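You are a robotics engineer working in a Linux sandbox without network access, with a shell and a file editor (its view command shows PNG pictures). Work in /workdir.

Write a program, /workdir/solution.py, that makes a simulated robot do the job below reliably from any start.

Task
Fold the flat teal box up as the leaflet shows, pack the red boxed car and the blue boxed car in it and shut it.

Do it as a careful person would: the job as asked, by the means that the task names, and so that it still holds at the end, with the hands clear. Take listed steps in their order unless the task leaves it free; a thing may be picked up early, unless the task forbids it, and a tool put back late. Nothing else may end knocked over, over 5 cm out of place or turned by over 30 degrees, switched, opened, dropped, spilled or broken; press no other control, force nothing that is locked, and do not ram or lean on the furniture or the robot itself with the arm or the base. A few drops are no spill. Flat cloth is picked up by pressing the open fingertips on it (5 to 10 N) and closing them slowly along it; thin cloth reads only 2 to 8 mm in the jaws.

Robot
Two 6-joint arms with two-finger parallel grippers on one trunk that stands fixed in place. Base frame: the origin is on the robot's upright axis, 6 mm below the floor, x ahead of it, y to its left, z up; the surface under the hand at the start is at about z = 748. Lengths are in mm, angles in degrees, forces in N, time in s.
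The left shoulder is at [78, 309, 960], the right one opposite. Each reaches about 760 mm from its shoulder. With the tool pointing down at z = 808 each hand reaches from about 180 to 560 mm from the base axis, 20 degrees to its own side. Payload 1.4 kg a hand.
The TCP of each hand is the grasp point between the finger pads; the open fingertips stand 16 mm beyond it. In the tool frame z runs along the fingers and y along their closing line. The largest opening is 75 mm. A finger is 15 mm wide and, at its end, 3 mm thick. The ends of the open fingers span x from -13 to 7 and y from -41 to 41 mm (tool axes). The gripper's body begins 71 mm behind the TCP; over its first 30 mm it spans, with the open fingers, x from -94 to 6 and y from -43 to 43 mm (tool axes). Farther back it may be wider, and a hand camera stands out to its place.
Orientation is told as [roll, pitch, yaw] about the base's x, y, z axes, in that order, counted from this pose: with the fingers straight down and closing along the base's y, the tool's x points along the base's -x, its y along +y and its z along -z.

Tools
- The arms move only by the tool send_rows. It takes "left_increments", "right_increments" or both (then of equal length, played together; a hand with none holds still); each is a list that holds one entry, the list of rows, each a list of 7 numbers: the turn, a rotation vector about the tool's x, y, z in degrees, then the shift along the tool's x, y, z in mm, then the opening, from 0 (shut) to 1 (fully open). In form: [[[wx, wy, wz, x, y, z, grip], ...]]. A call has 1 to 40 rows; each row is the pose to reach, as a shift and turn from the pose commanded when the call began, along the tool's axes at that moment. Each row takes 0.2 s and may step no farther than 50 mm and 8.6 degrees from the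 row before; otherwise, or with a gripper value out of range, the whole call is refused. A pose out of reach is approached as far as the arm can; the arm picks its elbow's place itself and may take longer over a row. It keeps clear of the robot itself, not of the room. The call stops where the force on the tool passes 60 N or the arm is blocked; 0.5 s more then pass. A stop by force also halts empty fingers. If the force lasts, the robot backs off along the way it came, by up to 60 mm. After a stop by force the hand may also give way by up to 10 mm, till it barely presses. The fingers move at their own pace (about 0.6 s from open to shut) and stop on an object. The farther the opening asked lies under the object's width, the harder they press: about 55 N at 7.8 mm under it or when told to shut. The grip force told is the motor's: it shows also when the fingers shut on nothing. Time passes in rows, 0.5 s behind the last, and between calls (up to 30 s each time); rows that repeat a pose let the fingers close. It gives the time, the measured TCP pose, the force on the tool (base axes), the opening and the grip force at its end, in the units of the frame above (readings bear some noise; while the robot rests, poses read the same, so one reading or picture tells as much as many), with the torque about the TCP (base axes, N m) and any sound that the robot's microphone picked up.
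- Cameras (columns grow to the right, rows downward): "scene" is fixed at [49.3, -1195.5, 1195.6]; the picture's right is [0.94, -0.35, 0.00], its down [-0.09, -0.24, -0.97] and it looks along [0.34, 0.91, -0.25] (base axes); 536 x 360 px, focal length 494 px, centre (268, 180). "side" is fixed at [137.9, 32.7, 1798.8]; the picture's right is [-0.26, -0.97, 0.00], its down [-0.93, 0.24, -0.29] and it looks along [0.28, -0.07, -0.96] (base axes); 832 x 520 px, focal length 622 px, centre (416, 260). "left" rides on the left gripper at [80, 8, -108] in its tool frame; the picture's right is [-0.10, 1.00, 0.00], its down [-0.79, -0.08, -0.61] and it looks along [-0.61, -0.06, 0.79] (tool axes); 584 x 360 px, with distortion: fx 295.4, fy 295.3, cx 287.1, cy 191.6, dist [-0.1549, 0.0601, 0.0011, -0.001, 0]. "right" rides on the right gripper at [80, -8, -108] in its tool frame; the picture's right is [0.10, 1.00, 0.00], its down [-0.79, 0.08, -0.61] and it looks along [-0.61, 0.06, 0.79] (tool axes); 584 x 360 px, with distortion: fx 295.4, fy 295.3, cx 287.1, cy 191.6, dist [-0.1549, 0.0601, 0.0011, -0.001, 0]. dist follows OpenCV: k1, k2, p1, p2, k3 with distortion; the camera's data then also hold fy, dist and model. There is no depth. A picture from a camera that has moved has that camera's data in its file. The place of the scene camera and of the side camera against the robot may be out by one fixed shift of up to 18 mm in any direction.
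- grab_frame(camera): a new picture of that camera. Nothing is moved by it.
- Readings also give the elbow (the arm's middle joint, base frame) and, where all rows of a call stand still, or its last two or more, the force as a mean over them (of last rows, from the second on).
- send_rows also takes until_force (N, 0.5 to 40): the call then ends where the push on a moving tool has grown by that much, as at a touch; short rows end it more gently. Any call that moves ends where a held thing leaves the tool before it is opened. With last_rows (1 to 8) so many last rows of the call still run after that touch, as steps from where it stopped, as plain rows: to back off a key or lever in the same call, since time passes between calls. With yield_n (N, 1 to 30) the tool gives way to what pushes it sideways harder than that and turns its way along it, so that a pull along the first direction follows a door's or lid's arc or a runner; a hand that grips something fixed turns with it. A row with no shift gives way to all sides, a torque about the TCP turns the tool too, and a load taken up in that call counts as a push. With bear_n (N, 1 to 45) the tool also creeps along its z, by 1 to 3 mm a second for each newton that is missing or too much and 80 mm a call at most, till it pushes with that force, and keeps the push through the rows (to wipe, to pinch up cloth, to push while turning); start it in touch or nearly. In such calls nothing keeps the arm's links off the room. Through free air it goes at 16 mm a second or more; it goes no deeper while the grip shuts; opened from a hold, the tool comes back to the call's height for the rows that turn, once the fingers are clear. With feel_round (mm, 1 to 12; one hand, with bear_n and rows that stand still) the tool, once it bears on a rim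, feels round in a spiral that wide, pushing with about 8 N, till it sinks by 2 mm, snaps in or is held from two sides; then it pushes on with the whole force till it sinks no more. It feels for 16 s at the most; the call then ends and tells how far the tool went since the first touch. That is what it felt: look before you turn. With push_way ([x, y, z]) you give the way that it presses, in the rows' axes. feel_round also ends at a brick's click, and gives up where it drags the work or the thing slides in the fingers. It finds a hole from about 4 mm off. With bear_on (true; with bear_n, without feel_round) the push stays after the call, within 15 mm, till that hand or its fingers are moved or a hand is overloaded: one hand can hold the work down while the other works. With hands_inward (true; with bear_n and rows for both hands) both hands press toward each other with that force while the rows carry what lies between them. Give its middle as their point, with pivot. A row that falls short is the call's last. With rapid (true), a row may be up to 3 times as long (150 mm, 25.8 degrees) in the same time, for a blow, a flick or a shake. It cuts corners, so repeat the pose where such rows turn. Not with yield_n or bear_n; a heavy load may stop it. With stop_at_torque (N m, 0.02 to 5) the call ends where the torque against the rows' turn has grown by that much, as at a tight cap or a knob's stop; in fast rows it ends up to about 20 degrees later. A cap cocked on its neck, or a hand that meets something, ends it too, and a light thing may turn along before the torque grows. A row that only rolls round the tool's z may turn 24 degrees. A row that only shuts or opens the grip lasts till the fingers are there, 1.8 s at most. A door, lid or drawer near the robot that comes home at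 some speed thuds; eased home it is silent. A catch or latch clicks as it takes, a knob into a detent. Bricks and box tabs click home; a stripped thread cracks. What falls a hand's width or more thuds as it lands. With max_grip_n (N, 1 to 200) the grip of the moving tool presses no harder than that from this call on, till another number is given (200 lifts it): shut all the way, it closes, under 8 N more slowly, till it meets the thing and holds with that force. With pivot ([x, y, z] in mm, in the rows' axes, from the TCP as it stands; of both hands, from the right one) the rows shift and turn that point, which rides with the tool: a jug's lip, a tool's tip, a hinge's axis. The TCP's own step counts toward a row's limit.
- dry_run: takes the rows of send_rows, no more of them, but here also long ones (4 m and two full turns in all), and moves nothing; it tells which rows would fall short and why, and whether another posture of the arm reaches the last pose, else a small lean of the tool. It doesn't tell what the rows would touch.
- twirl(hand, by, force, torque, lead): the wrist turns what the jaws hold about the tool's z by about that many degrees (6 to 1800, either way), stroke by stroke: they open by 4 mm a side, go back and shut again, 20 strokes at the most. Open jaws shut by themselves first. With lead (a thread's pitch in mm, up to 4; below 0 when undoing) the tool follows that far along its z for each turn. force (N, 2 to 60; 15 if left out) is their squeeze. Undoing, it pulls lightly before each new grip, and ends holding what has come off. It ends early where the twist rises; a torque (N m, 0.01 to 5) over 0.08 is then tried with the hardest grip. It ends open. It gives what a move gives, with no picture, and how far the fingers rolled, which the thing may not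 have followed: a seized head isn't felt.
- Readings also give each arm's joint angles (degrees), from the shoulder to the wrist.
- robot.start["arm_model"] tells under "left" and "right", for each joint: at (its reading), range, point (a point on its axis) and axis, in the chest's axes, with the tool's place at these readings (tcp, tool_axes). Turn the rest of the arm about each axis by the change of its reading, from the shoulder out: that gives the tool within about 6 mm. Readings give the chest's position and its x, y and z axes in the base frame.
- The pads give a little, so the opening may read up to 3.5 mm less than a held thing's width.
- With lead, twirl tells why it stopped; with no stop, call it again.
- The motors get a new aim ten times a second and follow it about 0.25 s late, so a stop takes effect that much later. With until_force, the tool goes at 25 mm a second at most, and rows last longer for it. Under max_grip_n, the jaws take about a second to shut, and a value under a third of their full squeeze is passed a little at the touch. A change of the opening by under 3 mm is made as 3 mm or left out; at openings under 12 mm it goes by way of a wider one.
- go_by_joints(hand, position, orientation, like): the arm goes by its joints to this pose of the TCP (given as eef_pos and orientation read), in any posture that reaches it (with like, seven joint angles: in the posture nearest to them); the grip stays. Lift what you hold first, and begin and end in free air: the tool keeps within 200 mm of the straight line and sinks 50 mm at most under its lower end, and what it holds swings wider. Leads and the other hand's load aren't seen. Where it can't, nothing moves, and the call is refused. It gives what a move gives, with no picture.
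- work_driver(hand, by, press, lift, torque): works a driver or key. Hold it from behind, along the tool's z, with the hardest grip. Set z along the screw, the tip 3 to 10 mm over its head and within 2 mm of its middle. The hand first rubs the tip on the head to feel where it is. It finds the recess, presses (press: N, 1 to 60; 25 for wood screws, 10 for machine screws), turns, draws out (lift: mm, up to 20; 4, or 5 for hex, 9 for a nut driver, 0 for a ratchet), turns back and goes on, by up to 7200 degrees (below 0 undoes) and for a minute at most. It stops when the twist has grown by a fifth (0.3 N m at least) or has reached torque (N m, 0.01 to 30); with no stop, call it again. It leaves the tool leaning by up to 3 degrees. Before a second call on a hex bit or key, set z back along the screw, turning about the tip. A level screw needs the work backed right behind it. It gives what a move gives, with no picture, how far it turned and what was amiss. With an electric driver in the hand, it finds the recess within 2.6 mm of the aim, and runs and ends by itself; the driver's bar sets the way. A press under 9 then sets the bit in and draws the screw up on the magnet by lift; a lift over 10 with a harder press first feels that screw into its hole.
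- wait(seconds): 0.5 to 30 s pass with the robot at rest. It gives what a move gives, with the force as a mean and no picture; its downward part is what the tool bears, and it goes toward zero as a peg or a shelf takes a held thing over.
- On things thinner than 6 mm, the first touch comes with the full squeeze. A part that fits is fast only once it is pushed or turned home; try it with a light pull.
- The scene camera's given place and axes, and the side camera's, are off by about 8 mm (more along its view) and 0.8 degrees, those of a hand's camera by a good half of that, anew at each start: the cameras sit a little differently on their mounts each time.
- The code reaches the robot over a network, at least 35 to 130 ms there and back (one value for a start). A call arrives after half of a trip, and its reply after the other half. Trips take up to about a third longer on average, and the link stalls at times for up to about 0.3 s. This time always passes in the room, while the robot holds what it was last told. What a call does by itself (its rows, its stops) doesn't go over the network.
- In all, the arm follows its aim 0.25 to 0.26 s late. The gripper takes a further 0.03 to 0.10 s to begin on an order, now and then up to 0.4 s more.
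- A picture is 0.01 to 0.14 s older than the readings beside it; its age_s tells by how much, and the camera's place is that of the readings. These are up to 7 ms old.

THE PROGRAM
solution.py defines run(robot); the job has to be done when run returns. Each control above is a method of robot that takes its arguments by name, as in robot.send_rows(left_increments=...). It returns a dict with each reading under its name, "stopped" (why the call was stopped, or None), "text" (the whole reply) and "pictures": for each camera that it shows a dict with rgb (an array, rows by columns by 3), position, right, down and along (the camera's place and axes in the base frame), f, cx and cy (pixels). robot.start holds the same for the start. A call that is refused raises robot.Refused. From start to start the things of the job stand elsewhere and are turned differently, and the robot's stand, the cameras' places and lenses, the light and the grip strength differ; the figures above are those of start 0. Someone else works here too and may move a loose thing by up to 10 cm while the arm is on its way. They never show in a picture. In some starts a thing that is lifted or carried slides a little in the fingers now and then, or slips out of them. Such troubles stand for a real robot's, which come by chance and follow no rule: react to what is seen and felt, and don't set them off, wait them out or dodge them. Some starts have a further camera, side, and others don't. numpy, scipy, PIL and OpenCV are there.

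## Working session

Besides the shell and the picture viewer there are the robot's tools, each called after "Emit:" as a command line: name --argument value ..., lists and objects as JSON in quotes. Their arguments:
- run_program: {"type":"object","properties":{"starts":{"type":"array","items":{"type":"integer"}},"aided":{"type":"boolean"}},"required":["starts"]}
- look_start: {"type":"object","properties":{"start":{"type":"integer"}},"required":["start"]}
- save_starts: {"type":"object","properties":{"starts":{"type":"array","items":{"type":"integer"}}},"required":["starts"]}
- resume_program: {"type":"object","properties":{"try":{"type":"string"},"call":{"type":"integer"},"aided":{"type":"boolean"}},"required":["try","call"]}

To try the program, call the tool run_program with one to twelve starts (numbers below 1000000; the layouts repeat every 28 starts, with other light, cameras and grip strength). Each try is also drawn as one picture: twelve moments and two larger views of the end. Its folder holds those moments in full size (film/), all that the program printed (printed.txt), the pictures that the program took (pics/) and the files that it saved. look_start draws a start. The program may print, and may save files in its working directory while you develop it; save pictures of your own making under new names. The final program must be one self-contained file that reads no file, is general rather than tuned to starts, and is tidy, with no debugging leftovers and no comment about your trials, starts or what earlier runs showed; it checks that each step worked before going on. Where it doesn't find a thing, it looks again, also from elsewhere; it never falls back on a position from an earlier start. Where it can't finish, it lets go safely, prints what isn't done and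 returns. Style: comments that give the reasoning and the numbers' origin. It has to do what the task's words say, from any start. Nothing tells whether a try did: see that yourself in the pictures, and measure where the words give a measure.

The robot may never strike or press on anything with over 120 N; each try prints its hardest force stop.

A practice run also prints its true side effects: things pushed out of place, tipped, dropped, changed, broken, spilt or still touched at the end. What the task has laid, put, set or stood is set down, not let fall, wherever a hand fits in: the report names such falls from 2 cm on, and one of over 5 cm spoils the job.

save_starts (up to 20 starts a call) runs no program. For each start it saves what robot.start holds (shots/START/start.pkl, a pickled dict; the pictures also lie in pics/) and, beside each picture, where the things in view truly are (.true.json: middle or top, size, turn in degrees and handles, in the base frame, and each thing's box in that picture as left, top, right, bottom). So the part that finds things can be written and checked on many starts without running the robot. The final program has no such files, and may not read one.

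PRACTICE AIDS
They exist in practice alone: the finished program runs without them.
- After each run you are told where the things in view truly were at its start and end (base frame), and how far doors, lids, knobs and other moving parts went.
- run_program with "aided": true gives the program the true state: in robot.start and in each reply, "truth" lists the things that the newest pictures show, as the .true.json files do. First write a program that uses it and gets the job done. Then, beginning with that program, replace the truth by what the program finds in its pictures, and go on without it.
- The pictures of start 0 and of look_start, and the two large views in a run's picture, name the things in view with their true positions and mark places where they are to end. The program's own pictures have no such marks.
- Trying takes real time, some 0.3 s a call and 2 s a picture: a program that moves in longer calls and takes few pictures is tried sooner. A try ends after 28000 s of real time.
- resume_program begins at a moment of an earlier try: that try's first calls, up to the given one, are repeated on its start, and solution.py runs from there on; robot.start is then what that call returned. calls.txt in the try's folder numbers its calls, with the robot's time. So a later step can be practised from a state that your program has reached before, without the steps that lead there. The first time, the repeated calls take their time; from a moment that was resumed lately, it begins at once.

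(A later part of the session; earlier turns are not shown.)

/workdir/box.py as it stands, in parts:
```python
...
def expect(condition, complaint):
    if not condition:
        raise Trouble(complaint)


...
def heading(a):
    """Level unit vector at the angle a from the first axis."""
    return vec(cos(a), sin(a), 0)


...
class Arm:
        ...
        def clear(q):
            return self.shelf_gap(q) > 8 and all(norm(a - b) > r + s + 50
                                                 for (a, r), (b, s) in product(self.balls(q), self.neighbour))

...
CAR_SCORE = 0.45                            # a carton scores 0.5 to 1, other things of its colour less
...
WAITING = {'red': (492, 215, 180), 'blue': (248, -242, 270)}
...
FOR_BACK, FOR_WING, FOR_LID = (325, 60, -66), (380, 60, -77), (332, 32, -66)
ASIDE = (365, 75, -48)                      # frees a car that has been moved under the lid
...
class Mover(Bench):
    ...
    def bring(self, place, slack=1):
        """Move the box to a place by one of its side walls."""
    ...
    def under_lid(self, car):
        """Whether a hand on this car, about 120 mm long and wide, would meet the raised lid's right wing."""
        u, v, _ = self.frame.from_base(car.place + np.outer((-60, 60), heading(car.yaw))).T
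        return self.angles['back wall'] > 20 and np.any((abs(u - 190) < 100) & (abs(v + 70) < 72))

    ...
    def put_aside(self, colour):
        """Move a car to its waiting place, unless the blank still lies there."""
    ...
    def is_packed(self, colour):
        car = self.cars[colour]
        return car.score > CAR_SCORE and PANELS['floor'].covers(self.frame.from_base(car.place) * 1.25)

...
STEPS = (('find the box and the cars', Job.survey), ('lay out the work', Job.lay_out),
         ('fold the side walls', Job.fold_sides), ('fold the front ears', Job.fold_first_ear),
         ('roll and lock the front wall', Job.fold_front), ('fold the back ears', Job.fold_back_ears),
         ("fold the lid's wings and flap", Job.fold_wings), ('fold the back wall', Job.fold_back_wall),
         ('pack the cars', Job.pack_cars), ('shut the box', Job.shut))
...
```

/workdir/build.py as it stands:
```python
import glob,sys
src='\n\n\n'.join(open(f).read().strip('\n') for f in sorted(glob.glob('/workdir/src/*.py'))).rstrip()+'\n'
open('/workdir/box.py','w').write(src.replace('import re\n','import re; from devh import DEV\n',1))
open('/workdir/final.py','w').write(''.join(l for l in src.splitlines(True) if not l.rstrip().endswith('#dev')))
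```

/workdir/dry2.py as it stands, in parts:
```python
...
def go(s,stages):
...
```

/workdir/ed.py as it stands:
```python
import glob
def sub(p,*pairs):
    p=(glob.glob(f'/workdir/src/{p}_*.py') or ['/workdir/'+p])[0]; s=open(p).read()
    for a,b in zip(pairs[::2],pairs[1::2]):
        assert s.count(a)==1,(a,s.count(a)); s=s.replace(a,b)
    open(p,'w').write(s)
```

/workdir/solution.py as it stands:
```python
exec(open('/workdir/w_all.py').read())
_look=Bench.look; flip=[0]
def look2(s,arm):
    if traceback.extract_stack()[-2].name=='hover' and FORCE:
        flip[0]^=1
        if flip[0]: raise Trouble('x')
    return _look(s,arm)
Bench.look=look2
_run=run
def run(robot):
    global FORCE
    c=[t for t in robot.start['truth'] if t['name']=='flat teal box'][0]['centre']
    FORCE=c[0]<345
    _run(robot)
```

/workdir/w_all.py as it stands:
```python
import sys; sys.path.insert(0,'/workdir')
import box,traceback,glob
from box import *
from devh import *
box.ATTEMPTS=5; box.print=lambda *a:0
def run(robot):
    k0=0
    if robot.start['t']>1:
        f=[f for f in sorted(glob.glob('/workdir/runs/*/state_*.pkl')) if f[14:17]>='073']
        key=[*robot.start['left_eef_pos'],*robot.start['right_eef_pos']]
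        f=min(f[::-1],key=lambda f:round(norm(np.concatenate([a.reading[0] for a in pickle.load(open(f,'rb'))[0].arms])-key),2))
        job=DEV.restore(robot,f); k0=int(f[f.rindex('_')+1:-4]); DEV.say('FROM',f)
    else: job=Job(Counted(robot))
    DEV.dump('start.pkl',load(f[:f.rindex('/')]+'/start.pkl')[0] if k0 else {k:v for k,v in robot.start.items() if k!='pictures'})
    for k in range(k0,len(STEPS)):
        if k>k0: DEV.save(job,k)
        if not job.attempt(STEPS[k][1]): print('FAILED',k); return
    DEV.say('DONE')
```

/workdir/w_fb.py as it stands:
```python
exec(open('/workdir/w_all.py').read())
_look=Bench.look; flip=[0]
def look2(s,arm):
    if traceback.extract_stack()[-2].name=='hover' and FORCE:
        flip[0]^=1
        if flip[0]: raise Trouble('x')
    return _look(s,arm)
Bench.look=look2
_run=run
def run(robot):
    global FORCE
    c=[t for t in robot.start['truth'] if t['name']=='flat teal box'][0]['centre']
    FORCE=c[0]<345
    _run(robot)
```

```bash
cd /workdir && python - <<'E'
from ed import sub
sub('j',"""        if self.under_lid(self.cars['blue']) or self.place != FOR_LID:
            self.bring(ASIDE)
            self.put_aside('blue')
""","""        if self.under_lid(self.cars['blue']):
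            self.bring(ASIDE)
        if self.place != FOR_LID:
            self.put_aside('blue')
""","""        expect(all(map(self.is_packed, WAITING)), 'not both cars are in the box')
""","""        # From this close, only a car that lies level scores so high.
        expect(all(self.is_packed(colour, 0.6) for colour in WAITING), 'not both cars are in the box')
""")
sub('h',"""    def is_packed(self, colour):
        car = self.cars[colour]
        return car.score > CAR_SCORE and""","""    def is_packed(self, colour, score=CAR_SCORE):
        car = self.cars[colour]
        return car.score > score and""")
E
python build.py; cat > dry4.py <<'E'
import dry2
from dry2 import *
dry2.ALL=False
for s in map(int,sys.argv[1:]):
  for d,a in ((100,0),(100,45),(100,90),(50,45),(25,20),(18,24),(60,90),(100,-45),(70,-20)):
    def mv(j):
        c=j.cars['blue']; j.cars['blue']=c._replace(place=c.place+heading(a)*d); dry2.rep.clear(); print('== move',d,a,j.under_lid(j.cars['blue']))
    go(s,list(STEPS[1:8])+[('mv',mv),STEPS[8]])
E
python dry4.py 16 | cut -c1-200 | grep -v "pinch\|press_front\|set_car_down\|table"
```

```text
== move 100 0 True
== move 100 45 True
== move 100 90 False
== move 50 45 True
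== move 25 20 True
== move 18 24 False
== move 60 90 True
== move 100 -45 True
== move 70 -20 True
```

```bash
cd /workdir && python dry4.py 16 | grep "==\|box \|room\|TROUBLE\|hands\|shelf\|joint" | grep -v "press_front\|pinch\|unpinch" | cut -c1-200; cp w_fb.py solution.py; sed -i 's/FORCE=c\[0\]<345/FORCE=False/; /robot.start\[.truth.\]/d' solution.py; cat solution.py | tail -6
```

```text
== move 100 0 True
== move 100 45 True
== move 100 90 False
== move 50 45 True
== move 25 20 True
== move 18 24 False
== move 60 90 True
== move 100 -45 True
== move 70 -20 True
Bench.look=look2
_run=run
def run(robot):
    global FORCE
    FORCE=False
    _run(robot)
```

Emit:
resume_program --try "120_start408" --call 427 --aided true

```text
start 408: the program ran to its end; ended at 1110 s after 193 calls; force stops 0; side effects: none; picture: runs/121_start408/film.png
truly, at the start (base frame, mm): flat teal box middle [316.0, -48.0, 736.0], turned -104.0 degrees; boxed car middle [474.0, 129.0, 747.0], turned -169.0 degrees; flat teal box inside top [318.0, -48.0, 737.0], turned -104.0 degrees; boxed car middle [332.0, -304.0, 747.0], turned 126.0 degrees; square mast middle [415.0, 353.0, 821.0], turned -94.0 degrees; start tree base middle [421.0, 523.0, 755.0], turned -94.0 degrees; knurled top nut middle [273.0, 477.0, 746.0], turned 176.0 degrees; block battery middle [278.0, 402.0, 745.0], turned -94.0 degrees; white lamp pod middle [275.0, 568.0, 746.0], turned -94.0 degrees; flat teal box right back ear middle [380.0, -164.0, 736.0], turned to 0.0 degrees (shut 90.0, open 0.0); flat teal box right side middle [293.0, -143.0, 736.0], turned to 0.0 degrees (shut 90.0, open 0.0); battery cover middle [273.0, 322.0, 747.0], turned -94.0 degrees; flat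 teal box right lid wing middle [469.0, -176.0, 736.0], turned to 0.0 degrees (shut 90.0, open 0.0); flat teal box back wall middle [404.0, -69.0, 736.0], turned to -0.0 degrees (shut 90.0, open 0.0); start tree leaflet middle [620.0, 510.0, 867.0], turned -94.0 degrees; flat teal box right front ear middle [203.0, -121.0, 736.0], turned to -0.0 degrees (shut 90.0, open 0.0)
truly, at the end (base frame, mm): flat teal box middle [338.0, 40.0, 736.0], turned -157.0 degrees; boxed car middle [367.0, 48.0, 750.0], turned 114.0 degrees; flat teal box inside top [338.0, 39.0, 737.0], turned -157.0 degrees; boxed car middle [312.0, 27.0, 750.0], turned -66.0 degrees; square mast middle [415.0, 353.0, 821.0], turned -94.0 degrees; battery cover middle [273.0, 322.0, 747.0], turned -94.0 degrees; flat teal box wall top middle [312.0, 101.0, 779.0], turned to 89.7 degrees (shut 90.0, open 0.0); flat teal box left front ear middle [357.0, 120.0, 758.0], turned to 89.5 degrees (shut 90.0, open 0.0); block battery middle [278.0, 402.0, 745.0], turned -94.0 degrees; flat teal box front wall middle [310.0, 104.0, 758.0], turned to 89.3 degrees (shut 90.0, open 0.0); flat teal box inner wall middle [313.0, 97.0, 758.0], turned to 89.4 degrees (shut 90.0, open 0.0); flat teal box lid flap middle [315.0, 93.0, 757.0], turned to 84.8 degrees (shut 90.0, open 0.0); flat teal box right front ear middle [266.0, 81.0, 758.0], turned to 89.5 degrees (shut 90.0, open 0.0); crank pulley middle [273.0, -439.0, 743.0], turned -94.0 degrees; flat teal box left side middle [408.0, 71.0, 758.0], turned to 89.5 degrees (shut 90.0, open 0.0); intake manifold middle [383.0, -447.0, 746.0], turned -94.0 degrees
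truly, parts that move: flat teal box right back ear turns from 90 (shut) to 0 (open) degrees: 0 at the start, -0.6 to 172 on the way, 89.3 at the end; flat teal box right side turns from 90 (shut) to 0 (open) degrees: 0 at the start, 0 to 129.9 on the way, 89.5 at the end; flat teal box right lid wing turns from 90 (shut) to 0 (open) degrees: 0 at the start, 0 to 168.3 on the way, 90.1 at the end; flat teal box back wall turns from 90 (shut) to 0 (open) degrees: -0 at the start, -1.5 to 90.6 on the way, 87.2 at the end; flat teal box right front ear turns from 90 (shut) to 0 (open) degrees: -0 at the start, -0 to 146.7 on the way, 89.5 at the end; flat teal box left front ear turns from 90 (shut) to 0 (open) degrees: -0 at the start, -71.6 to 124.6 on the way, 89.5 at the end; flat teal box left side turns from 90 (shut) to 0 (open) degrees: 0 at the start, 0 to 158.7 on the way, 89.5 at the end; flat teal box left back ear turns from 90 (shut) to 0 (open) degrees: 0 at the start, -71.6 to 172 on the way, 89.3 at the end
```

```bash
cd /workdir && grep -v " nip " runs/121_start408/dev.txt | cut -c1-170 | head -60; for r in 408 411; do echo == $r; awk '/SAVED 8/{exit} 1' runs/120_start$r/dev.txt | grep " look " | awk '{print $1,$4,$5,$6,$7,$8,$9,$10}' | tr '\n' ';' | cut -c1-2200; echo; done
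```

```text
427 816s FROM /workdir/runs/120_start408/state_8.pkl
429 820s car red [490.5 213.5 736.9] 0 score 0.93 err [ 0.2 -1.5 -0.7]
452 844s gripped red [180.   0.  -0.] [-102.2  213.7    8.6] 38.6 g4 <332 38 736 -67 0> BW37 FL67 FW89 IW91 LBE90 LFE90 LS89 LW93 RBE91 RFE90 RS89 RW91 WT88
455 849s slip red [-4.6 -1.5  6. ] 93.0 93.0 0.59 true [-6.5  3.6 15.9] tilt 0
457 852s look l 0.89/95 [ 0.6  0.3  0.5 -0.1]
457 852s slip red [-3.1 -1.4  6. ] 93.0 93.0 0.59 true [-4.6  3.9 17.6] tilt 1
459 856s set red [-1.9 -1.   3.1] [-5.9 29.3 13.1] 38.6 g4  
464 862s car red [359.8  44.3 743.5] 115 score 0.89 err [0.5 2.3 0.3]
468 870s car blue [ 286.  -208.5  736.9] 90 score 0.75 err [-1.7  1.7  1.3]
468 870s TROUBLE the blue car lies under the lid pack_cars:2000 pack:1421 pick_car:1320  
478 882s let go  
480 884s look l 0.95/206 [ 0.2  0.8  0.4 -0.5] BW?39/37~1.1 FL?67/67~1.3 LBE?89/90~1.3 LW?94/93~1.7 RBE?89/91~1.6 RW?92/91~0.9
484 891s bring left [-65.5  25.   20. ] [365.  75. -48.]
486 893s look l 0.98/140 [-2.1 -1.1 -0.2 -0.6]
489 899s pinched [-67.3  25.3  20.2] 8.8 g41 <331 40 736 -67 0> IW92
490 902s carried [-67.6  19.7  20.5] 8.8 g41 <361 74 737 -50 1> 
495 908s look l 0.97/136 [-2.5  0.3 -0.1 -0.9]
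498 913s car blue [ 286.  -210.   736.9] 88 score 0.91 err [-1.7  0.2 -1.2]
513 930s gripped blue [268.   0.  -0.] [ 233.2 -146.8    6.4] 38.7 g4 <362 74 736 -49 0> WT86
516 935s set blue [0.5 0.5 1.8] [ 247.8 -193.7    5.6] 38.7 g4  
521 941s car blue [ 248.  -241.5  736.9] 90 score 0.91 err [-0.6  0.8 -0.7]
523 944s bring left [-65.5  25.   20. ] [332.  32. -66.]
525 948s look l 0.97/114 [-2.1 -1.3 -0.5 -1.1]
528 953s pinched [-68.3  23.4  19.2] 8.8 g44 <360 76 736 -49 0> BW36 IW94
529 956s carried [-67.1  23.6  19.5] 8.8 g45 <337 38 736 -66 0> 
534 962s look l 0.99/144 [-2.4 -0.7  0.3 -0.5] WT90/84~3.0 IW90/95~3.0
537 967s look l 0.98/149 [ 1.2 -0.2  0.6 -0.5] WT90/84~3.0 IW90/95~3.0
540 977s home [-61.4  -8.2  39.1] 0.0 g45 <337 37 736 -66 0> IW90 WT91
544 988s car blue [ 248.  -241.   736.9] 90 score 0.91 err [-0.6  1.3 -0.7]
567 1012s gripped blue [270.   8.  -0.] [ 248.5 -194.5    7.9] 38.6 g4  
570 1017s slip blue [-2.6  1.4  3.4] 93.0 93.0 0.63 true [-12.7   4.5  16.6] tilt 1
572 1020s look r 0.90/160 [-1.6  1.8  0.4 -0.2]
572 1020s slip blue [-3.8  1.5  5.1] 93.0 93.0 0.64 true [-12.4  -0.8  17. ] tilt 1
574 1024s set blue [-0.5  2.1  1.8] [ 11.5 -28.1  11. ] 38.6 g4  
579 1030s car blue [312.   19.5 742.6] 115 score 0.87 err [ 2.   1.  -1.7]
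581 1032s look r 0.98/200 [ 0.9  2.6  0.5 -0.6]
582 1033s both [np.float64(0.92), np.float64(0.92)]
583 1037s SAVED 9
585 1040s look l 0.96/184 [-1.  -0.4 -0.3 -0.4]
588 1043s look r 0.90/364 [-1.7 -0.5 -0.3 -0.3]
592 1056s up [ 54.3  -1.4 148.7] 72.3 g0 <338 39 736 -65 0> BW91 LID8
593 1058s slid 50 [59.9 -2.3 93. ] 72.3 g0 <338 39 736 -66 0> LID11
595 1062s shove 2.2 lag 0.9 [24.   0.  66.8] [29.1 -0.1 65.7] 72.4 g0 <338 40 736 -66 0> LID60
596 1063s backed [-0.1  0.  -0.2] [28.6 -0.  62.2] 55.4 g0 <338 39 736 -66 0> LID64
598 1066s look l 0.96/140 [-1.7 -1.4 -1.  -0.4] LID?64/64~1.7
600 1070s 65 64 4.0 front [28.6 -0.  62.2] rear [77.   0.2 31.3] [-64.2  -0.5  89.6] 0.0 g41  
601 1071s 65 79 4.0 front [25.3 -0.7 63.5] rear [73.5 -0.8 32.4] [-58.1   0.8  84.6] 0.0 g41 <337 40 736 -66 0> FL86
602 1073s 65 108 4.0 front [23.8 -0.7 64.2] rear [71.7 -0.7 32.9] [-50.9   1.1  79.9] 0.0 g41 <338 40 736 -66 0> BW88 FL105 LID68
603 1074s 66 108 3.6 front [23.  -0.7 64.1] rear [70.9 -0.7 32.8] [-50.7   1.4  77. ] 0.0 g41 <338 39 736 -66 0> LID70
604 1076s 73 106 2.8 front [23.2 -0.8 60.1] rear [71.7 -0.5 29.3] [-52.8   2.3  62.9] 0.0 g42 <338 39 736 -67 0> BW85 FL103 LID77
605 1078s 79 103 2.0 front [22.6 -0.4 54.3] rear [71.3 -0.5 23.7] [-57.2   2.1  49.6] 0.0 g41  FL95 LID83 RBE89
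606 1079s 85 103 2.0 front [22.7 -0.5 51.7] rear [71.4 -0.5 21. ] [-57.7   0.7  47.3] 0.0 g40 <339 39 736 -67 0> FL92 LID85
607 1080s eased <338 39 736 -67 0> 
609 1083s pressed [20.4  0.2 41.7] 69.8 g1 <338 40 736 -67 0> BW87 FL85 LID95
615 1099s cars [0, 0]
618 1105s look r 0.97/232 [ 1.3  3.   1.1 -0.1]
620 1110s proud -1.0
620 1110s DONE
== 408
103 r 1.00/234 [-1.7 0.2 -0.4 0.2] ;112 r 0.97/202 [-1.8 0.8 -0.7 -0. ];131 l 0.99/249 [-0.4 -0.6 0.1 0. ];136 r 0.97/202 [-1.5 1.7 -0.2 0.2] ;145 r 1.00/226 [ 0.5 -0.3 -0.4 0.;150 l 0.98/185 [ 0.1 -0.7 0.2 0.1];159 l 0.94/199 [ 0.1 -0.9 -0.1 0.2];178 l 0.97/153 [ 0.3 -1. 0.1 -0.7];182 l 1.00/155 [-1.5 0.4 -0.6 -0.9] ;186 r 0.99/157 [-0.2 0.9 -0. -0.5] ;196 l 0.99/168 [-1.8 0.5 -0.4 -0.9] LS?66/86~0.5;200 r 0.81/153 [-0.4 1. -0. -0.5] LS66/86~2.8;209 l 0.99/180 [-1.6 -0. -0.7 -0.7] LS?90/91~0.6;213 r 0.99/365 [ 1.4 2.4 1.2 -0.6];217 l 0.97/138 [-0.2 -0.5 0. -0.8] ;228 r 0.98/246 [ 1.5 1.5 1.2 -0.6];232 r 0.97/138 [-2.5 0. -0.3 -0.5] ;236 r 0.99/134 [-2. 1.1 -0.4 -0.5] ;245 l 0.93/200 [-0.6 -0.3 -0.5 -1. ];252 l 0.90/166 [ 0.4 -1.1 -0.2 -0.3];256 l 0.95/237 [-0.7 -1.3 -0.9 -0. ];296 l 0.97/121 [-2.9 -2.4 -0. -0.1] WT90/84~3.0;304 r 0.97/197 [-2.5 0. 0.3 0.3] WT90/84~3.0;311 r 1.00/107 [-2.6 0.6 -0.3 0.3] WT90/84~3.0;315 r 0.96/171 [-1.1 -0.4 0.4 0.1] WT90/84~3.0;322 r 0.94/182 [-1.1 -0.4 0.1 0.2] WT90/84~3.0;328 r 0.99/150 [-1. 0.4 0.3 -0.5] WT90/84~3.0;337 r 0.98/169 [-1.4 0.9 -0. -0.4] WT90/84~3.0;347 r 1.00/150 [-1.2 0.4 0.1 0.2] WT90/84~3.0;353 r 0.96/128 [-0.1 1.1 0. 0. ];362 r 0.93/137 [-0.9 -0.3 0.1 -0. ];372 r 0.96/151 [-0.7 -0. 0.1 0.3] WT90/84~3.0;377 r 0.97/279 [-1.2 -0.3 -0.2 -0.7] WT90/84~3.0;386 r 0.87/281 [-1.7 -1.6 -0.2 -0.4] WT90/84~3.0;395 r 0.91/269 [-1.5 -1. 0. -0.4] WT90/84~3.0;405 r 0.88/275 [-1.5 -0.5 0.1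 -0.3] WT90/84~3.0;410 r 0.95/255 [-1.5 -0.9 0.2 -0.5] WT90/84~3.0;423 l 0.95/158 [ 0.2 0.5 0.5 -0.3];

== 411
57 l 0.99/209 [-0.6 -0.2 0.4 0.1] ;66 l 0.96/198 [-1.6 0.4 0.3 -0.1] RS?25/30~2.7;76 l 0.99/183 [-1.2 -1.2 0.5 -0.1] RS?73/73~1.3;82 r 0.99/189 [-2.3 -1. 0.7 -0.2] ;91 r 0.76/211 [-1.3 -0.7 0.1 -0.6] ;124 r 0.98/173 [ 1. -1.7 0.6 -0.6];133 r 0.98/143 [ 0.2 -3.2 -0.1 0.6];142 r 0.95/176 [ 0.5 -3.3 0.3 0.5];151 r 0.99/136 [-0.5 -2.9 0.4 0.3] LS?55/56~1.4;161 r 0.96/147 [-0.1 -1.9 0.6 -0.5] LS?71/71~1.4;166 l 0.99/174 [-2.7 -1.3 0. -0.4] ;170 r 0.98/118 [-2.7 0.7 0.4 -0.2] ;180 l 0.99/202 [-2.1 -2.2 -0.1 -0.4] LS?86/87~0.5;184 r 0.99/356 [-1.6 -0.4 1.3 -0.4] LFE?-35/-33~1.3;188 l 0.99/121 [-2. -3.2 0.4 -0.3] ;199 r 0.98/247 [-0.4 -0.8 0.9 -0.7] RFE?77/77~0.6;203 r 0.97/114 [-4.4 -0.7 0.3 -0.2] ;207 r 0.92/106 [-5.3 -0.2 0.1 -0.2] ;216 l 0.93/192 [-0.6 -1.2 -0.8 0.2] ;223 l 0.96/182 [-0.5 -2.3 -0.3 0.1] LFE?80/80~0.7;227 l 0.87/223 [-0.6 -1.7 -0.5 0.1] ;267 l 0.91/139 [-3.2 -3.8 0.2 0.2] WT90/85~3.0;275 r 0.70/184 [-1.9 -2.6 -0.3 0.1] WT90/85~3.0;282 r 0.99/85 [ 0.2 -2.9 0.3 -0.2];286 r 0.96/165 [-1. -3.5 1.2 -0.1] WT90/85~3.0;293 r 0.92/200 [-0.4 -2.9 0.6 0.7] WT90/85~3.0;299 r 0.98/141 [-1. -1.8 -0.7 0.1] WT90/86~3.0;308 r 0.99/156 [-1.6 -1.4 -0.7 0.1] WT90/86~3.0;318 r 1.00/140 [-0.8 -1.3 0.4 -0.2] WT90/86~3.0;324 r 0.95/117 [-0.4 -1.5 0.4 0.4] WT90/85~3.0;333 r 0.98/128 [-1.6 -1.9 0.4 0.1] WT90/85~3.0;343 r 0.99/126 [-1.2 -0.8 0.4 0.1] WT90/85~3.0;348 r 0.98/160 [-0.5 -1.2 0.2 0.2] WT90/85~3.0;357 r 0.98/151 [-1.2 -1.2 0. 0.2] WT90/85~3.0;367 r 0.96/162 [-2. -0.6 0.2 0.1] WT90/85~3.0;372 r 0.94/178 [-1.2 -3.8 0.8 0.3] WT90/85~3.0;385 l 0.93/153 [ 1.4 -1.6 0.5 0.;
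```

```bash
cd /workdir && cp -r src src_bak_122 && cp w_all.py solution.py
```

```text
(no output)
```

Emit:
run_program --starts '[412,413,414,415,416,417,418,419,420,421,422,423]' --aided true

```text
start 412: the program ran to its end; ended at 996 s after 591 calls; force stops 1, the hardest at 60 N; side effects: none; picture: runs/122_start412/film.png
truly, at the start (base frame, mm): flat teal box middle [401.0, -14.0, 742.0], turned -98.0 degrees; boxed car middle [461.0, 234.0, 756.0], turned 92.0 degrees; flat teal box inside top [403.0, -14.0, 744.0], turned -98.0 degrees; boxed car middle [426.0, -188.0, 756.0], turned 161.0 degrees; block battery middle [344.0, 499.0, 751.0], turned -94.0 degrees; knurled top nut middle [339.0, 575.0, 752.0], turned 176.0 degrees; flat teal box right front ear middle [296.0, -99.0, 742.0], turned to -0.0 degrees (shut 90.0, open 0.0); square mast middle [480.0, 450.0, 826.0], turned -94.0 degrees; battery cover middle [338.0, 420.0, 754.0], turned -94.0 degrees; flat teal box right side middle [388.0, -112.0, 742.0], turned to 0.0 degrees (shut 90.0, open 0.0); flat teal box front wall middle [311.0, -2.0, 742.0], turned to -0.0 degrees (shut 90.0, open 0.0); white lamp pod middle [342.0, 665.0, 753.0], turned -94.0 degrees; flat teal box wall top middle [287.0, 2.0, 742.0], turned to -0.0 degrees (shut 90.0, open 0.0); flat teal box inner wall middle [262.0, 5.0, 742.0], turned to 0.0 degrees (shut 90.0, open 0.0); flat teal box right back ear middle [477.0, -124.0, 742.0], turned to 0.0 degrees (shut 90.0, open 0.0); start tree base middle [487.0, 620.0, 761.0], turned -94.0 degrees
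truly, at the end (base frame, mm): flat teal box middle [334.0, 39.0, 742.0], turned -156.0 degrees; boxed car middle [363.0, 48.0, 759.0], turned -66.0 degrees; flat teal box inside top [334.0, 37.0, 744.0], turned -156.0 degrees; boxed car middle [312.0, 19.0, 759.0], turned -66.0 degrees; crank pulley middle [334.0, -342.0, 749.0], turned -94.0 degrees; flat teal box wall top middle [307.0, 99.0, 786.0], turned to 87.3 degrees (shut 90.0, open 0.0); flat teal box left front ear middle [352.0, 119.0, 764.0], turned to 89.5 degrees (shut 90.0, open 0.0); battery cover middle [338.0, 420.0, 754.0], turned -94.0 degrees; flat teal box front wall middle [306.0, 102.0, 764.0], turned to 89.3 degrees (shut 90.0, open 0.0); flat teal box inner wall middle [309.0, 96.0, 764.0], turned to 91.8 degrees (shut 90.0, open 0.0); flat teal box lid flap middle [310.0, 92.0, 768.0], turned to 86.2 degrees (shut 90.0, open 0.0); carburetor middle [324.0, -421.0, 753.0], turned -94.0 degrees; intake manifold middle [444.0, -350.0, 753.0], turned -94.0 degrees; flat teal box right front ear middle [262.0, 79.0, 764.0], turned to 89.5 degrees (shut 90.0, open 0.0); square mast middle [480.0, 450.0, 826.0], turned -94.0 degrees; flat teal box left side middle [404.0, 70.0, 764.0], turned to 89.1 degrees (shut 90.0, open 0.0)
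truly, parts that move: flat teal box right front ear turns from 90 (shut) to 0 (open) degrees: -0 at the start, -1.9 to 146.3 on the way, 89.5 at the end; flat teal box right side turns from 90 (shut) to 0 (open) degrees: 0 at the start, 0 to 135.4 on the way, 89.1 at the end; flat teal box front wall turns from 90 (shut) to 0 (open) degrees: -0 at the start, -0 to 90.7 on the way, 89.3 at the end; flat teal box wall top turns from 90 (shut) to 0 (open) degrees: -0 at the start, -0 to 88 on the way, 87.3 at the end; flat teal box inner wall turns from 90 (shut) to 0 (open) degrees: 0 at the start, 0 to 121.2 on the way, 91.8 at the end; flat teal box right back ear turns from 90 (shut) to 0 (open) degrees: 0 at the start, -1.9 to 172 on the way, 89.3 at the end; flat teal box left front ear turns from 90 (shut) to 0 (open) degrees: -0 at the start, -37.5 to 148.5 on the way, 89.5 at the end; flat teal box left side turns from 90 (shut) to 0 (open) degrees: 0 at the start, 0 to 149.3 on the way, 89.1 at the end

start 413: the program ran to its end; ended at 1042 s after 621 calls; force stops 0; side effects: none; picture: runs/122_start413/film.png
truly, at the start (base frame, mm): flat teal box middle [359.0, 41.0, 740.0], turned -57.0 degrees; boxed car middle [333.0, 281.0, 752.0], turned -123.0 degrees; flat teal box inside top [360.0, 42.0, 741.0], turned -57.0 degrees; boxed car middle [581.0, -140.0, 752.0], turned -36.0 degrees; carburetor middle [339.0, -410.0, 750.0], turned -89.0 degrees; finned valve cover middle [449.0, -409.0, 748.0], turned -89.0 degrees; crank pulley middle [343.0, -330.0, 746.0], turned -89.0 degrees; flat teal box left back ear middle [381.0, 172.0, 740.0], turned to 0.0 degrees (shut 90.0, open 0.0); intake manifold middle [453.0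, -329.0, 750.0], turned -89.0 degrees; flat teal box left side middle [305.0, 123.0, 740.0], turned to 0.0 degrees (shut 90.0, open 0.0); flat teal box left lid wing middle [461.0, 212.0, 740.0], turned to 0.0 degrees (shut 90.0, open 0.0); model engine leaflet middle [629.0, -537.0, 871.0], turned -89.0 degrees; flat teal box back wall middle [435.0, 90.0, 740.0], turned to -0.0 degrees (shut 90.0, open 0.0); flat teal box left front ear middle [228.0, 72.0, 740.0], turned to -0.0 degrees (shut 90.0, open 0.0); square mast middle [426.0, 471.0, 830.0], turned -89.0 degrees; battery cover middle [286.0, 430.0, 752.0], turned -89.0 degrees
truly, at the end (base frame, mm): flat teal box middle [335.0, 28.0, 740.0], turned -155.0 degrees; boxed car middle [363.0, 39.0, 755.0], turned 116.0 degrees; flat teal box inside top [336.0, 27.0, 741.0], turned -155.0 degrees; boxed car middle [311.0, 15.0, 755.0], turned 116.0 degrees; crank pulley middle [343.0, -330.0, 746.0], turned -89.0 degrees; flat teal box wall top middle [308.0, 88.0, 783.0], turned to 92.2 degrees (shut 90.0, open 0.0); carburetor middle [339.0, -410.0, 750.0], turned -89.0 degrees; flat teal box left front ear middle [353.0, 109.0, 761.0], turned to 89.5 degrees (shut 90.0, open 0.0); intake manifold middle [453.0, -329.0, 750.0], turned -89.0 degrees; battery cover middle [286.0, 430.0, 752.0], turned -89.0 degrees; flat teal box front wall middle [306.0, 91.0, 761.0], turned to 89.3 degrees (shut 90.0, open 0.0); flat teal box inner wall middle [309.0, 85.0, 761.0], turned to 86.9 degrees (shut 90.0, open 0.0); square mast middle [426.0, 471.0, 830.0], turned -89.0 degrees; flat teal box lid flap middle [311.0, 81.0, 759.0], turned to 83.9 degrees (shut 90.0, open 0.0); flat teal box right front ear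 middle [263.0, 68.0, 761.0], turned to 89.5 degrees (shut 90.0, open 0.0); finned valve cover middle [449.0, -409.0, 748.0], turned -89.0 degrees
truly, parts that move: flat teal box left back ear turns from 90 (shut) to 0 (open) degrees: 0 at the start, -68.3 to 172 on the way, 89.5 at the end; flat teal box left side turns from 90 (shut) to 0 (open) degrees: 0 at the start, 0 to 158 on the way, 89.7 at the end; flat teal box left lid wing turns from 90 (shut) to 0 (open) degrees: 0 at the start, 0 to 172 on the way, 92.6 at the end; flat teal box back wall turns from 90 (shut) to 0 (open) degrees: -0 at the start, -1.3 to 90.6 on the way, 87.3 at the end; flat teal box left front ear turns from 90 (shut) to 0 (open) degrees: -0 at the start, -68.3 to 147.4 on the way, 89.5 at the end; flat teal box right front ear turns from 90 (shut) to 0 (open) degrees: -0 at the start, -0 to 148.7 on the way, 89.5 at the end; flat teal box front wall turns from 90 (shut) to 0 (open) degrees: -0 at the start, -0 to 90.7 on the way, 89.3 at the end; flat teal box lid turns from 90 (shut) to 0 (open) degrees: -0 at the start, -0.6 to 95.6 on the way, 95.6 at the end

start 414: the program ran to its end; ended at 1160 s after 669 calls; force stops 0; side effects: none; picture: runs/122_start414/film.png
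truly, at the start (base frame, mm): flat teal box middle [336.0, -84.0, 751.0], turned -87.0 degrees; boxed car middle [271.0, 186.0, 763.0], turned -84.0 degrees; flat teal box inside top [338.0, -84.0, 753.0], turned -87.0 degrees; boxed car middle [258.0, -304.0, 763.0], turned 173.0 degrees; flat teal box left front ear middle [238.0, 8.0, 751.0], turned to -0.0 degrees (shut 90.0, open 0.0); flat teal box right side middle [342.0, -182.0, 751.0], turned to 0.0 degrees (shut 90.0, open 0.0); flat teal box left side middle [330.0, 14.0, 751.0], turned to 0.0 degrees (shut 90.0, open 0.0); flat teal box right front ear middle [249.0, -188.0, 751.0], turned to -0.0 degrees (shut 90.0, open 0.0); flat teal box right back ear middle [432.0, -177.0, 751.0], turned to 0.0 degrees (shut 90.0, open 0.0); flat teal box front wall middle [245.0, -90.0, 751.0], turned to -0.0 degrees (shut 90.0, open 0.0); flat teal box wall top middle [220.0, -91.0, 751.0], turned to -0.0 degrees (shut 90.0, open 0.0); flat teal box inner wall middle [196.0, -93.0, 751.0], turned to 0.0 degrees (shut 90.0, open 0.0); flat teal box left back ear middle [420.0, 19.0, 751.0], turned to 0.0 degrees (shut 90.0, open 0.0); flat teal box back wall middle [427.0, -79.0, 751.0], turned to -0.0 degrees (shut 90.0, open 0.0); flat teal box right lid wing middle [520.0, -162.0, 751.0], turned to 0.0 degrees (shut 90.0, open 0.0); crank pulley middle [256.0, -421.0, 759.0], turned -95.0 degrees
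truly, at the end (base frame, mm): 
truly, parts that move: flat teal box left front ear turns from 90 (shut) to 0 (open) degrees: -0 at the start, -47.6 to 140.8 on the way, 89.5 at the end; flat teal box right side turns from 90 (shut) to 0 (open) degrees: 0 at the start, 0 to 132.6 on the way, 89.3 at the end; flat teal box left side turns from 90 (shut) to 0 (open) degrees: 0 at the start, 0 to 152.1 on the way, 89.3 at the end; flat teal box right front ear turns from 90 (shut) to 0 (open) degrees: -0 at the start, -0 to 148.4 on the way, 89.5 at the end; flat teal box right back ear turns from 90 (shut) to 0 (open) degrees: 0 at the start, -0.4 to 172 on the way, 91 at the end; flat teal box front wall turns from 90 (shut) to 0 (open) degrees: -0 at the start, -0 to 90.7 on the way, 89.3 at the end; flat teal box wall top turns from 90 (shut) to 0 (open) degrees: -0 at the start, -0 to 90.6 on the way, 89.2 at the end; flat teal box inner wall turns from 90 (shut) to 0 (open) degrees: 0 at the start, 0 to 121.6 on the way, 89.8 at the end
FAILED 8

start 415: the program ran to its end; ended at 1074 s after 614 calls; force stops 0; side effects: none; picture: runs/122_start415/film.png
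truly, at the start (base frame, mm): flat teal box middle [390.0, 33.0, 739.0], turned -60.0 degrees; boxed car middle [359.0, 291.0, 751.0], turned -158.0 degrees; flat teal box inside top [391.0, 34.0, 740.0], turned -60.0 degrees; boxed car middle [378.0, -188.0, 751.0], turned -164.0 degrees; square mast middle [386.0, 437.0, 821.0], turned -83.0 degrees; block battery middle [242.0, 461.0, 748.0], turned -83.0 degrees; flat teal box inner wall middle [268.0, -36.0, 739.0], turned to 0.0 degrees (shut 90.0, open 0.0); flat teal box wall top middle [290.0, -24.0, 739.0], turned to -0.0 degrees (shut 90.0, open 0.0); knurled top nut middle [224.0, 534.0, 749.0], turned -173.0 degrees; flat teal box front wall middle [311.0, -12.0, 739.0], turned to -0.0 degrees (shut 90.0, open 0.0); battery cover middle [252.0, 381.0, 750.0], turned -83.0 degrees; flat teal box right front ear middle [358.0, -98.0, 739.0], turned to -0.0 degrees (shut 90.0, open 0.0); flat teal box left front ear middle [261.0, 72.0, 739.0], turned to -0.0 degrees (shut 90.0, open 0.0); white lamp pod middle [210.0, 623.0, 749.0], turned -83.0 degrees; start tree base middle [361.0, 606.0, 757.0], turned -83.0 degrees; flat teal box right side middle [439.0, -52.0, 739.0], turned to 0.0 degrees (shut 90.0, open 0.0)
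truly, at the end (base frame, mm): flat teal box middle [339.0, 42.0, 739.0], turned -158.0 degrees; boxed car middle [369.0, 49.0, 754.0], turned 112.0 degrees; flat teal box inside top [340.0, 41.0, 740.0], turned -158.0 degrees; boxed car middle [314.0, 26.0, 754.0], turned -68.0 degrees; square mast middle [386.0, 437.0, 821.0], turned -83.0 degrees; battery cover middle [252.0, 381.0, 750.0], turned -83.0 degrees; flat teal box wall top middle [315.0, 104.0, 782.0], turned to 92.0 degrees (shut 90.0, open 0.0); flat teal box left front ear middle [361.0, 122.0, 761.0], turned to 89.5 degrees (shut 90.0, open 0.0); crank pulley middle [389.0, -368.0, 746.0], turned -83.0 degrees; flat teal box front wall middle [314.0, 107.0, 761.0], turned to 89.3 degrees (shut 90.0, open 0.0); flat teal box inner wall middle [316.0, 100.0, 760.0], turned to 87.1 degrees (shut 90.0, open 0.0); flat teal box lid flap middle [318.0, 96.0, 758.0], turned to 83.8 degrees (shut 90.0, open 0.0); flat teal box right front ear middle [269.0, 85.0, 761.0], turned to 89.5 degrees (shut 90.0, open 0.0); flat teal box right back ear middle [315.0, -38.0, 760.0], turned to 89.3 degrees (shut 90.0, open 0.0); block battery middle [242.0, 461.0, 748.0], turned -83.0 degrees; flat teal box left side middle [411.0, 70.0, 761.0], turned to 89.7 degrees (shut 90.0, open 0.0)
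truly, parts that move: flat teal box inner wall turns from 90 (shut) to 0 (open) degrees: 0 at the start, -0.1 to 118.4 on the way, 87.1 at the end; flat teal box wall top turns from 90 (shut) to 0 (open) degrees: -0 at the start, -0.1 to 98.8 on the way, 92 at the end; flat teal box front wall turns from 90 (shut) to 0 (open) degrees: -0 at the start, -0 to 90.7 on the way, 89.3 at the end; flat teal box right front ear turns from 90 (shut) to 0 (open) degrees: -0 at the start, -0 to 147.6 on the way, 89.5 at the end; flat teal box left front ear turns from 90 (shut) to 0 (open) degrees: -0 at the start, -41.4 to 149.2 on the way, 89.5 at the end; flat teal box right side turns from 90 (shut) to 0 (open) degrees: 0 at the start, 0 to 126.9 on the way, 89.7 at the end; flat teal box left back ear turns from 90 (shut) to 0 (open) degrees: 0 at the start, -41.4 to 172 on the way, 89.3 at the end; flat teal box left side turns from 90 (shut) to 0 (open) degrees: 0 at the start, 0 to 150.4 on the way, 89.7 at the end

start 416: the program ran to its end; ended at 1048 s after 598 calls; force stops 0; side effects: none; picture: runs/122_start416/film.png
truly, at the start (base frame, mm): flat teal box middle [347.0, -73.0, 743.0], turned -107.0 degrees; boxed car middle [331.0, 243.0, 756.0], turned 18.0 degrees; flat teal box inside top [348.0, -73.0, 744.0], turned -107.0 degrees; boxed car middle [345.0, -285.0, 755.0], turned -118.0 degrees; flat teal box right side middle [318.0, -167.0, 743.0], turned to 0.0 degrees (shut 90.0, open 0.0); flat teal box right back ear middle [404.0, -193.0, 743.0], turned to 0.0 degrees (shut 90.0, open 0.0); flat teal box left front ear middle [287.0, 48.0, 743.0], turned to -0.0 degrees (shut 90.0, open 0.0); flat teal box left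 side middle [375.0, 21.0, 743.0], turned to 0.0 degrees (shut 90.0, open 0.0); flat teal box right front ear middle [229.0, -139.0, 743.0], turned to -0.0 degrees (shut 90.0, open 0.0); flat teal box back wall middle [433.0, -99.0, 743.0], turned to -0.0 degrees (shut 90.0, open 0.0); flat teal box right lid wing middle [492.0, -210.0, 743.0], turned to 0.0 degrees (shut 90.0, open 0.0); flat teal box front wall middle [260.0, -46.0, 743.0], turned to -0.0 degrees (shut 90.0, open 0.0); flat teal box wall top middle [236.0, -39.0, 743.0], turned to -0.0 degrees (shut 90.0, open 0.0); flat teal box inner wall middle [213.0, -32.0, 743.0], turned to 0.0 degrees (shut 90.0, open 0.0); flat teal box lid middle [515.0, -125.0, 743.0], turned to -0.0 degrees (shut 90.0, open 0.0); flat teal box left back ear middle [461.0, -6.0, 743.0], turned to 0.0 degrees (shut 90.0, open 0.0)
truly, at the end (base frame, mm): flat teal box middle [320.0, 64.0, 743.0], turned -157.0 degrees; boxed car middle [349.0, 73.0, 758.0], turned -67.0 degrees; flat teal box inside top [321.0, 63.0, 744.0], turned -157.0 degrees; boxed car middle [295.0, 49.0, 758.0], turned -67.0 degrees; square mast middle [390.0, 364.0, 825.0], turned -95.0 degrees; flat teal box wall top middle [295.0, 125.0, 786.0], turned to 91.2 degrees (shut 90.0, open 0.0); battery cover middle [247.0, 336.0, 754.0], turned -95.0 degrees; flat teal box left front ear middle [340.0, 144.0, 765.0], turned to 89.5 degrees (shut 90.0, open 0.0); flat teal box front wall middle [293.0, 128.0, 765.0], turned to 89.3 degrees (shut 90.0, open 0.0); flat teal box inner wall middle [296.0, 122.0, 765.0], turned to 87.8 degrees (shut 90.0, open 0.0); flat teal box lid flap middle [298.0, 117.0, 763.0], turned to 84.0 degrees (shut 90.0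, open 0.0); flat teal box right front ear middle [249.0, 106.0, 765.0], turned to 89.5 degrees (shut 90.0, open 0.0); block battery middle [255.0, 416.0, 752.0], turned -95.0 degrees; flat teal box left side middle [391.0, 94.0, 765.0], turned to 89.7 degrees (shut 90.0, open 0.0); intake manifold middle [338.0, -435.0, 753.0], turned -95.0 degrees; flat teal box left lid wing middle [388.0, 88.0, 767.0], turned to 91.3 degrees (shut 90.0, open 0.0)
truly, parts that move: flat teal box right side turns from 90 (shut) to 0 (open) degrees: 0 at the start, 0 to 135.4 on the way, 89.7 at the end; flat teal box right back ear turns from 90 (shut) to 0 (open) degrees: 0 at the start, -2.1 to 172 on the way, 89.3 at the end; flat teal box left front ear turns from 90 (shut) to 0 (open) degrees: -0 at the start, -69 to 150.9 on the way, 89.5 at the end; flat teal box left side turns from 90 (shut) to 0 (open) degrees: 0 at the start, 0 to 158.1 on the way, 89.7 at the end; flat teal box right front ear turns from 90 (shut) to 0 (open) degrees: -0 at the start, -2.1 to 146.4 on the way, 89.5 at the end; flat teal box back wall turns from 90 (shut) to 0 (open) degrees: -0 at the start, -1.2 to 90.6 on the way, 87.3 at the end; flat teal box right lid wing turns from 90 (shut) to 0 (open) degrees: 0 at the start, 0 to 172 on the way, 90.2 at the end; flat teal box front wall turns from 90 (shut) to 0 (open) degrees: -0 at the start, -0 to 90.7 on the way, 89.3 at the end

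start 417: the program ran to its end; ended at 881 s after 501 calls; force stops 0; side effects: none; picture: runs/122_start417/film.png
truly, at the start (base frame, mm): flat teal box middle [298.0, 83.0, 738.0], turned -102.0 degrees; boxed car middle [300.0, 368.0, 750.0], turned -48.0 degrees; flat teal box inside top [300.0, 82.0, 740.0], turned -102.0 degrees; boxed car middle [362.0, -146.0, 750.0], turned 77.0 degrees; flat teal box right side middle [278.0, -13.0, 738.0], turned to 0.0 degrees (shut 90.0, open 0.0); flat teal box right front ear middle [187.0, 6.0, 738.0], turned to -0.0 degrees (shut 90.0, open 0.0); flat teal box right back ear middle [367.0, -32.0, 738.0], turned to 0.0 degrees (shut 90.0, open 0.0); square mast middle [317.0, 522.0, 818.0], turned -86.0 degrees; flat teal box left side middle [318.0, 179.0, 738.0], turned to 0.0 degrees (shut 90.0, open 0.0); flat teal box left front ear middle [227.0, 197.0, 738.0], turned to -0.0 degrees (shut 90.0, open 0.0); flat teal box front wall middle [209.0, 101.0, 738.0], turned to -0.0 degrees (shut 90.0, open 0.0); flat teal box back wall middle [387.0, 64.0, 738.0], turned to -0.0 degrees (shut 90.0, open 0.0); flat teal box left back ear middle [406.0, 160.0, 738.0], turned to 0.0 degrees (shut 90.0, open 0.0); flat teal box wall top middle [185.0, 106.0, 738.0], turned to -0.0 degrees (shut 90.0, open 0.0); flat teal box inner wall middle [161.0, 111.0, 738.0], turned to 0.0 degrees (shut 90.0, open 0.0); flat teal box right lid wing middle [456.0, -40.0, 738.0], turned to 0.0 degrees (shut 90.0, open 0.0)
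truly, at the end (base frame, mm): flat teal box middle [337.0, 42.0, 738.0], turned -156.0 degrees; boxed car middle [368.0, 48.0, 753.0], turned -66.0 degrees; flat teal box inside top [338.0, 41.0, 740.0], turned -156.0 degrees; intake manifold middle [391.0, -274.0, 749.0], turned -86.0 degrees; flat teal box wall top middle [311.0, 103.0, 781.0], turned to 88.8 degrees (shut 90.0, open 0.0); finned valve cover middle [392.0, -355.0, 746.0], turned -86.0 degrees; flat teal box left front ear middle [356.0, 123.0, 760.0], turned to 89.5 degrees (shut 90.0, open 0.0); flat teal box front wall middle [309.0, 106.0, 760.0], turned to 89.3 degrees (shut 90.0, open 0.0); flat teal box inner wall middle [312.0, 99.0, 760.0], turned to 90.3 degrees (shut 90.0, open 0.0); flat teal box lid flap middle [314.0, 95.0, 762.0], turned to 85.8 degrees (shut 90.0, open 0.0); flat teal box right front ear middle [265.0, 83.0, 760.0], turned to 89.5 degrees (shut 90.0, open 0.0); square mast middle [317.0, 522.0, 818.0], turned -86.0 degrees; flat teal box left side middle [407.0, 73.0, 760.0], turned to 89.6 degrees (shut 90.0, open 0.0); flat teal box left lid wing middle [404.0, 67.0, 764.0], turned to 91.5 degrees (shut 90.0, open 0.0); flat teal box lid middle [340.0, 36.0, 780.0], turned to 93.7 degrees (shut 90.0, open 0.0); flat teal box right back ear middle [316.0, -39.0, 760.0], turned to 89.4 degrees (shut 90.0, open 0.0)
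truly, parts that move: flat teal box right side turns from 90 (shut) to 0 (open) degrees: 0 at the start, 0 to 136.6 on the way, 89.6 at the end; flat teal box right front ear turns from 90 (shut) to 0 (open) degrees: -0 at the start, -4 to 147.2 on the way, 89.5 at the end; flat teal box right back ear turns from 90 (shut) to 0 (open) degrees: 0 at the start, -4 to 172 on the way, 89.4 at the end; flat teal box left side turns from 90 (shut) to 0 (open) degrees: 0 at the start, 0 to 148.5 on the way, 89.6 at the end; flat teal box left front ear turns from 90 (shut) to 0 (open) degrees: -0 at the start, -34.7 to 149.5 on the way, 89.5 at the end; flat teal box front wall turns from 90 (shut) to 0 (open) degrees: -0 at the start, -0 to 90.7 on the way, 89.3 at the end; flat teal box back wall turns from 90 (shut) to 0 (open) degrees: -0 at the start, -1.5 to 90.6 on the way, 87.1 at the end; flat teal box left back ear turns from 90 (shut) to 0 (open) degrees: 0 at the start, -34.7 to 172 on the way, 91.9 at the end

start 418: the program ran to its end; ended at 881 s after 473 calls; force stops 0; side effects: none; picture: runs/122_start418/film.png
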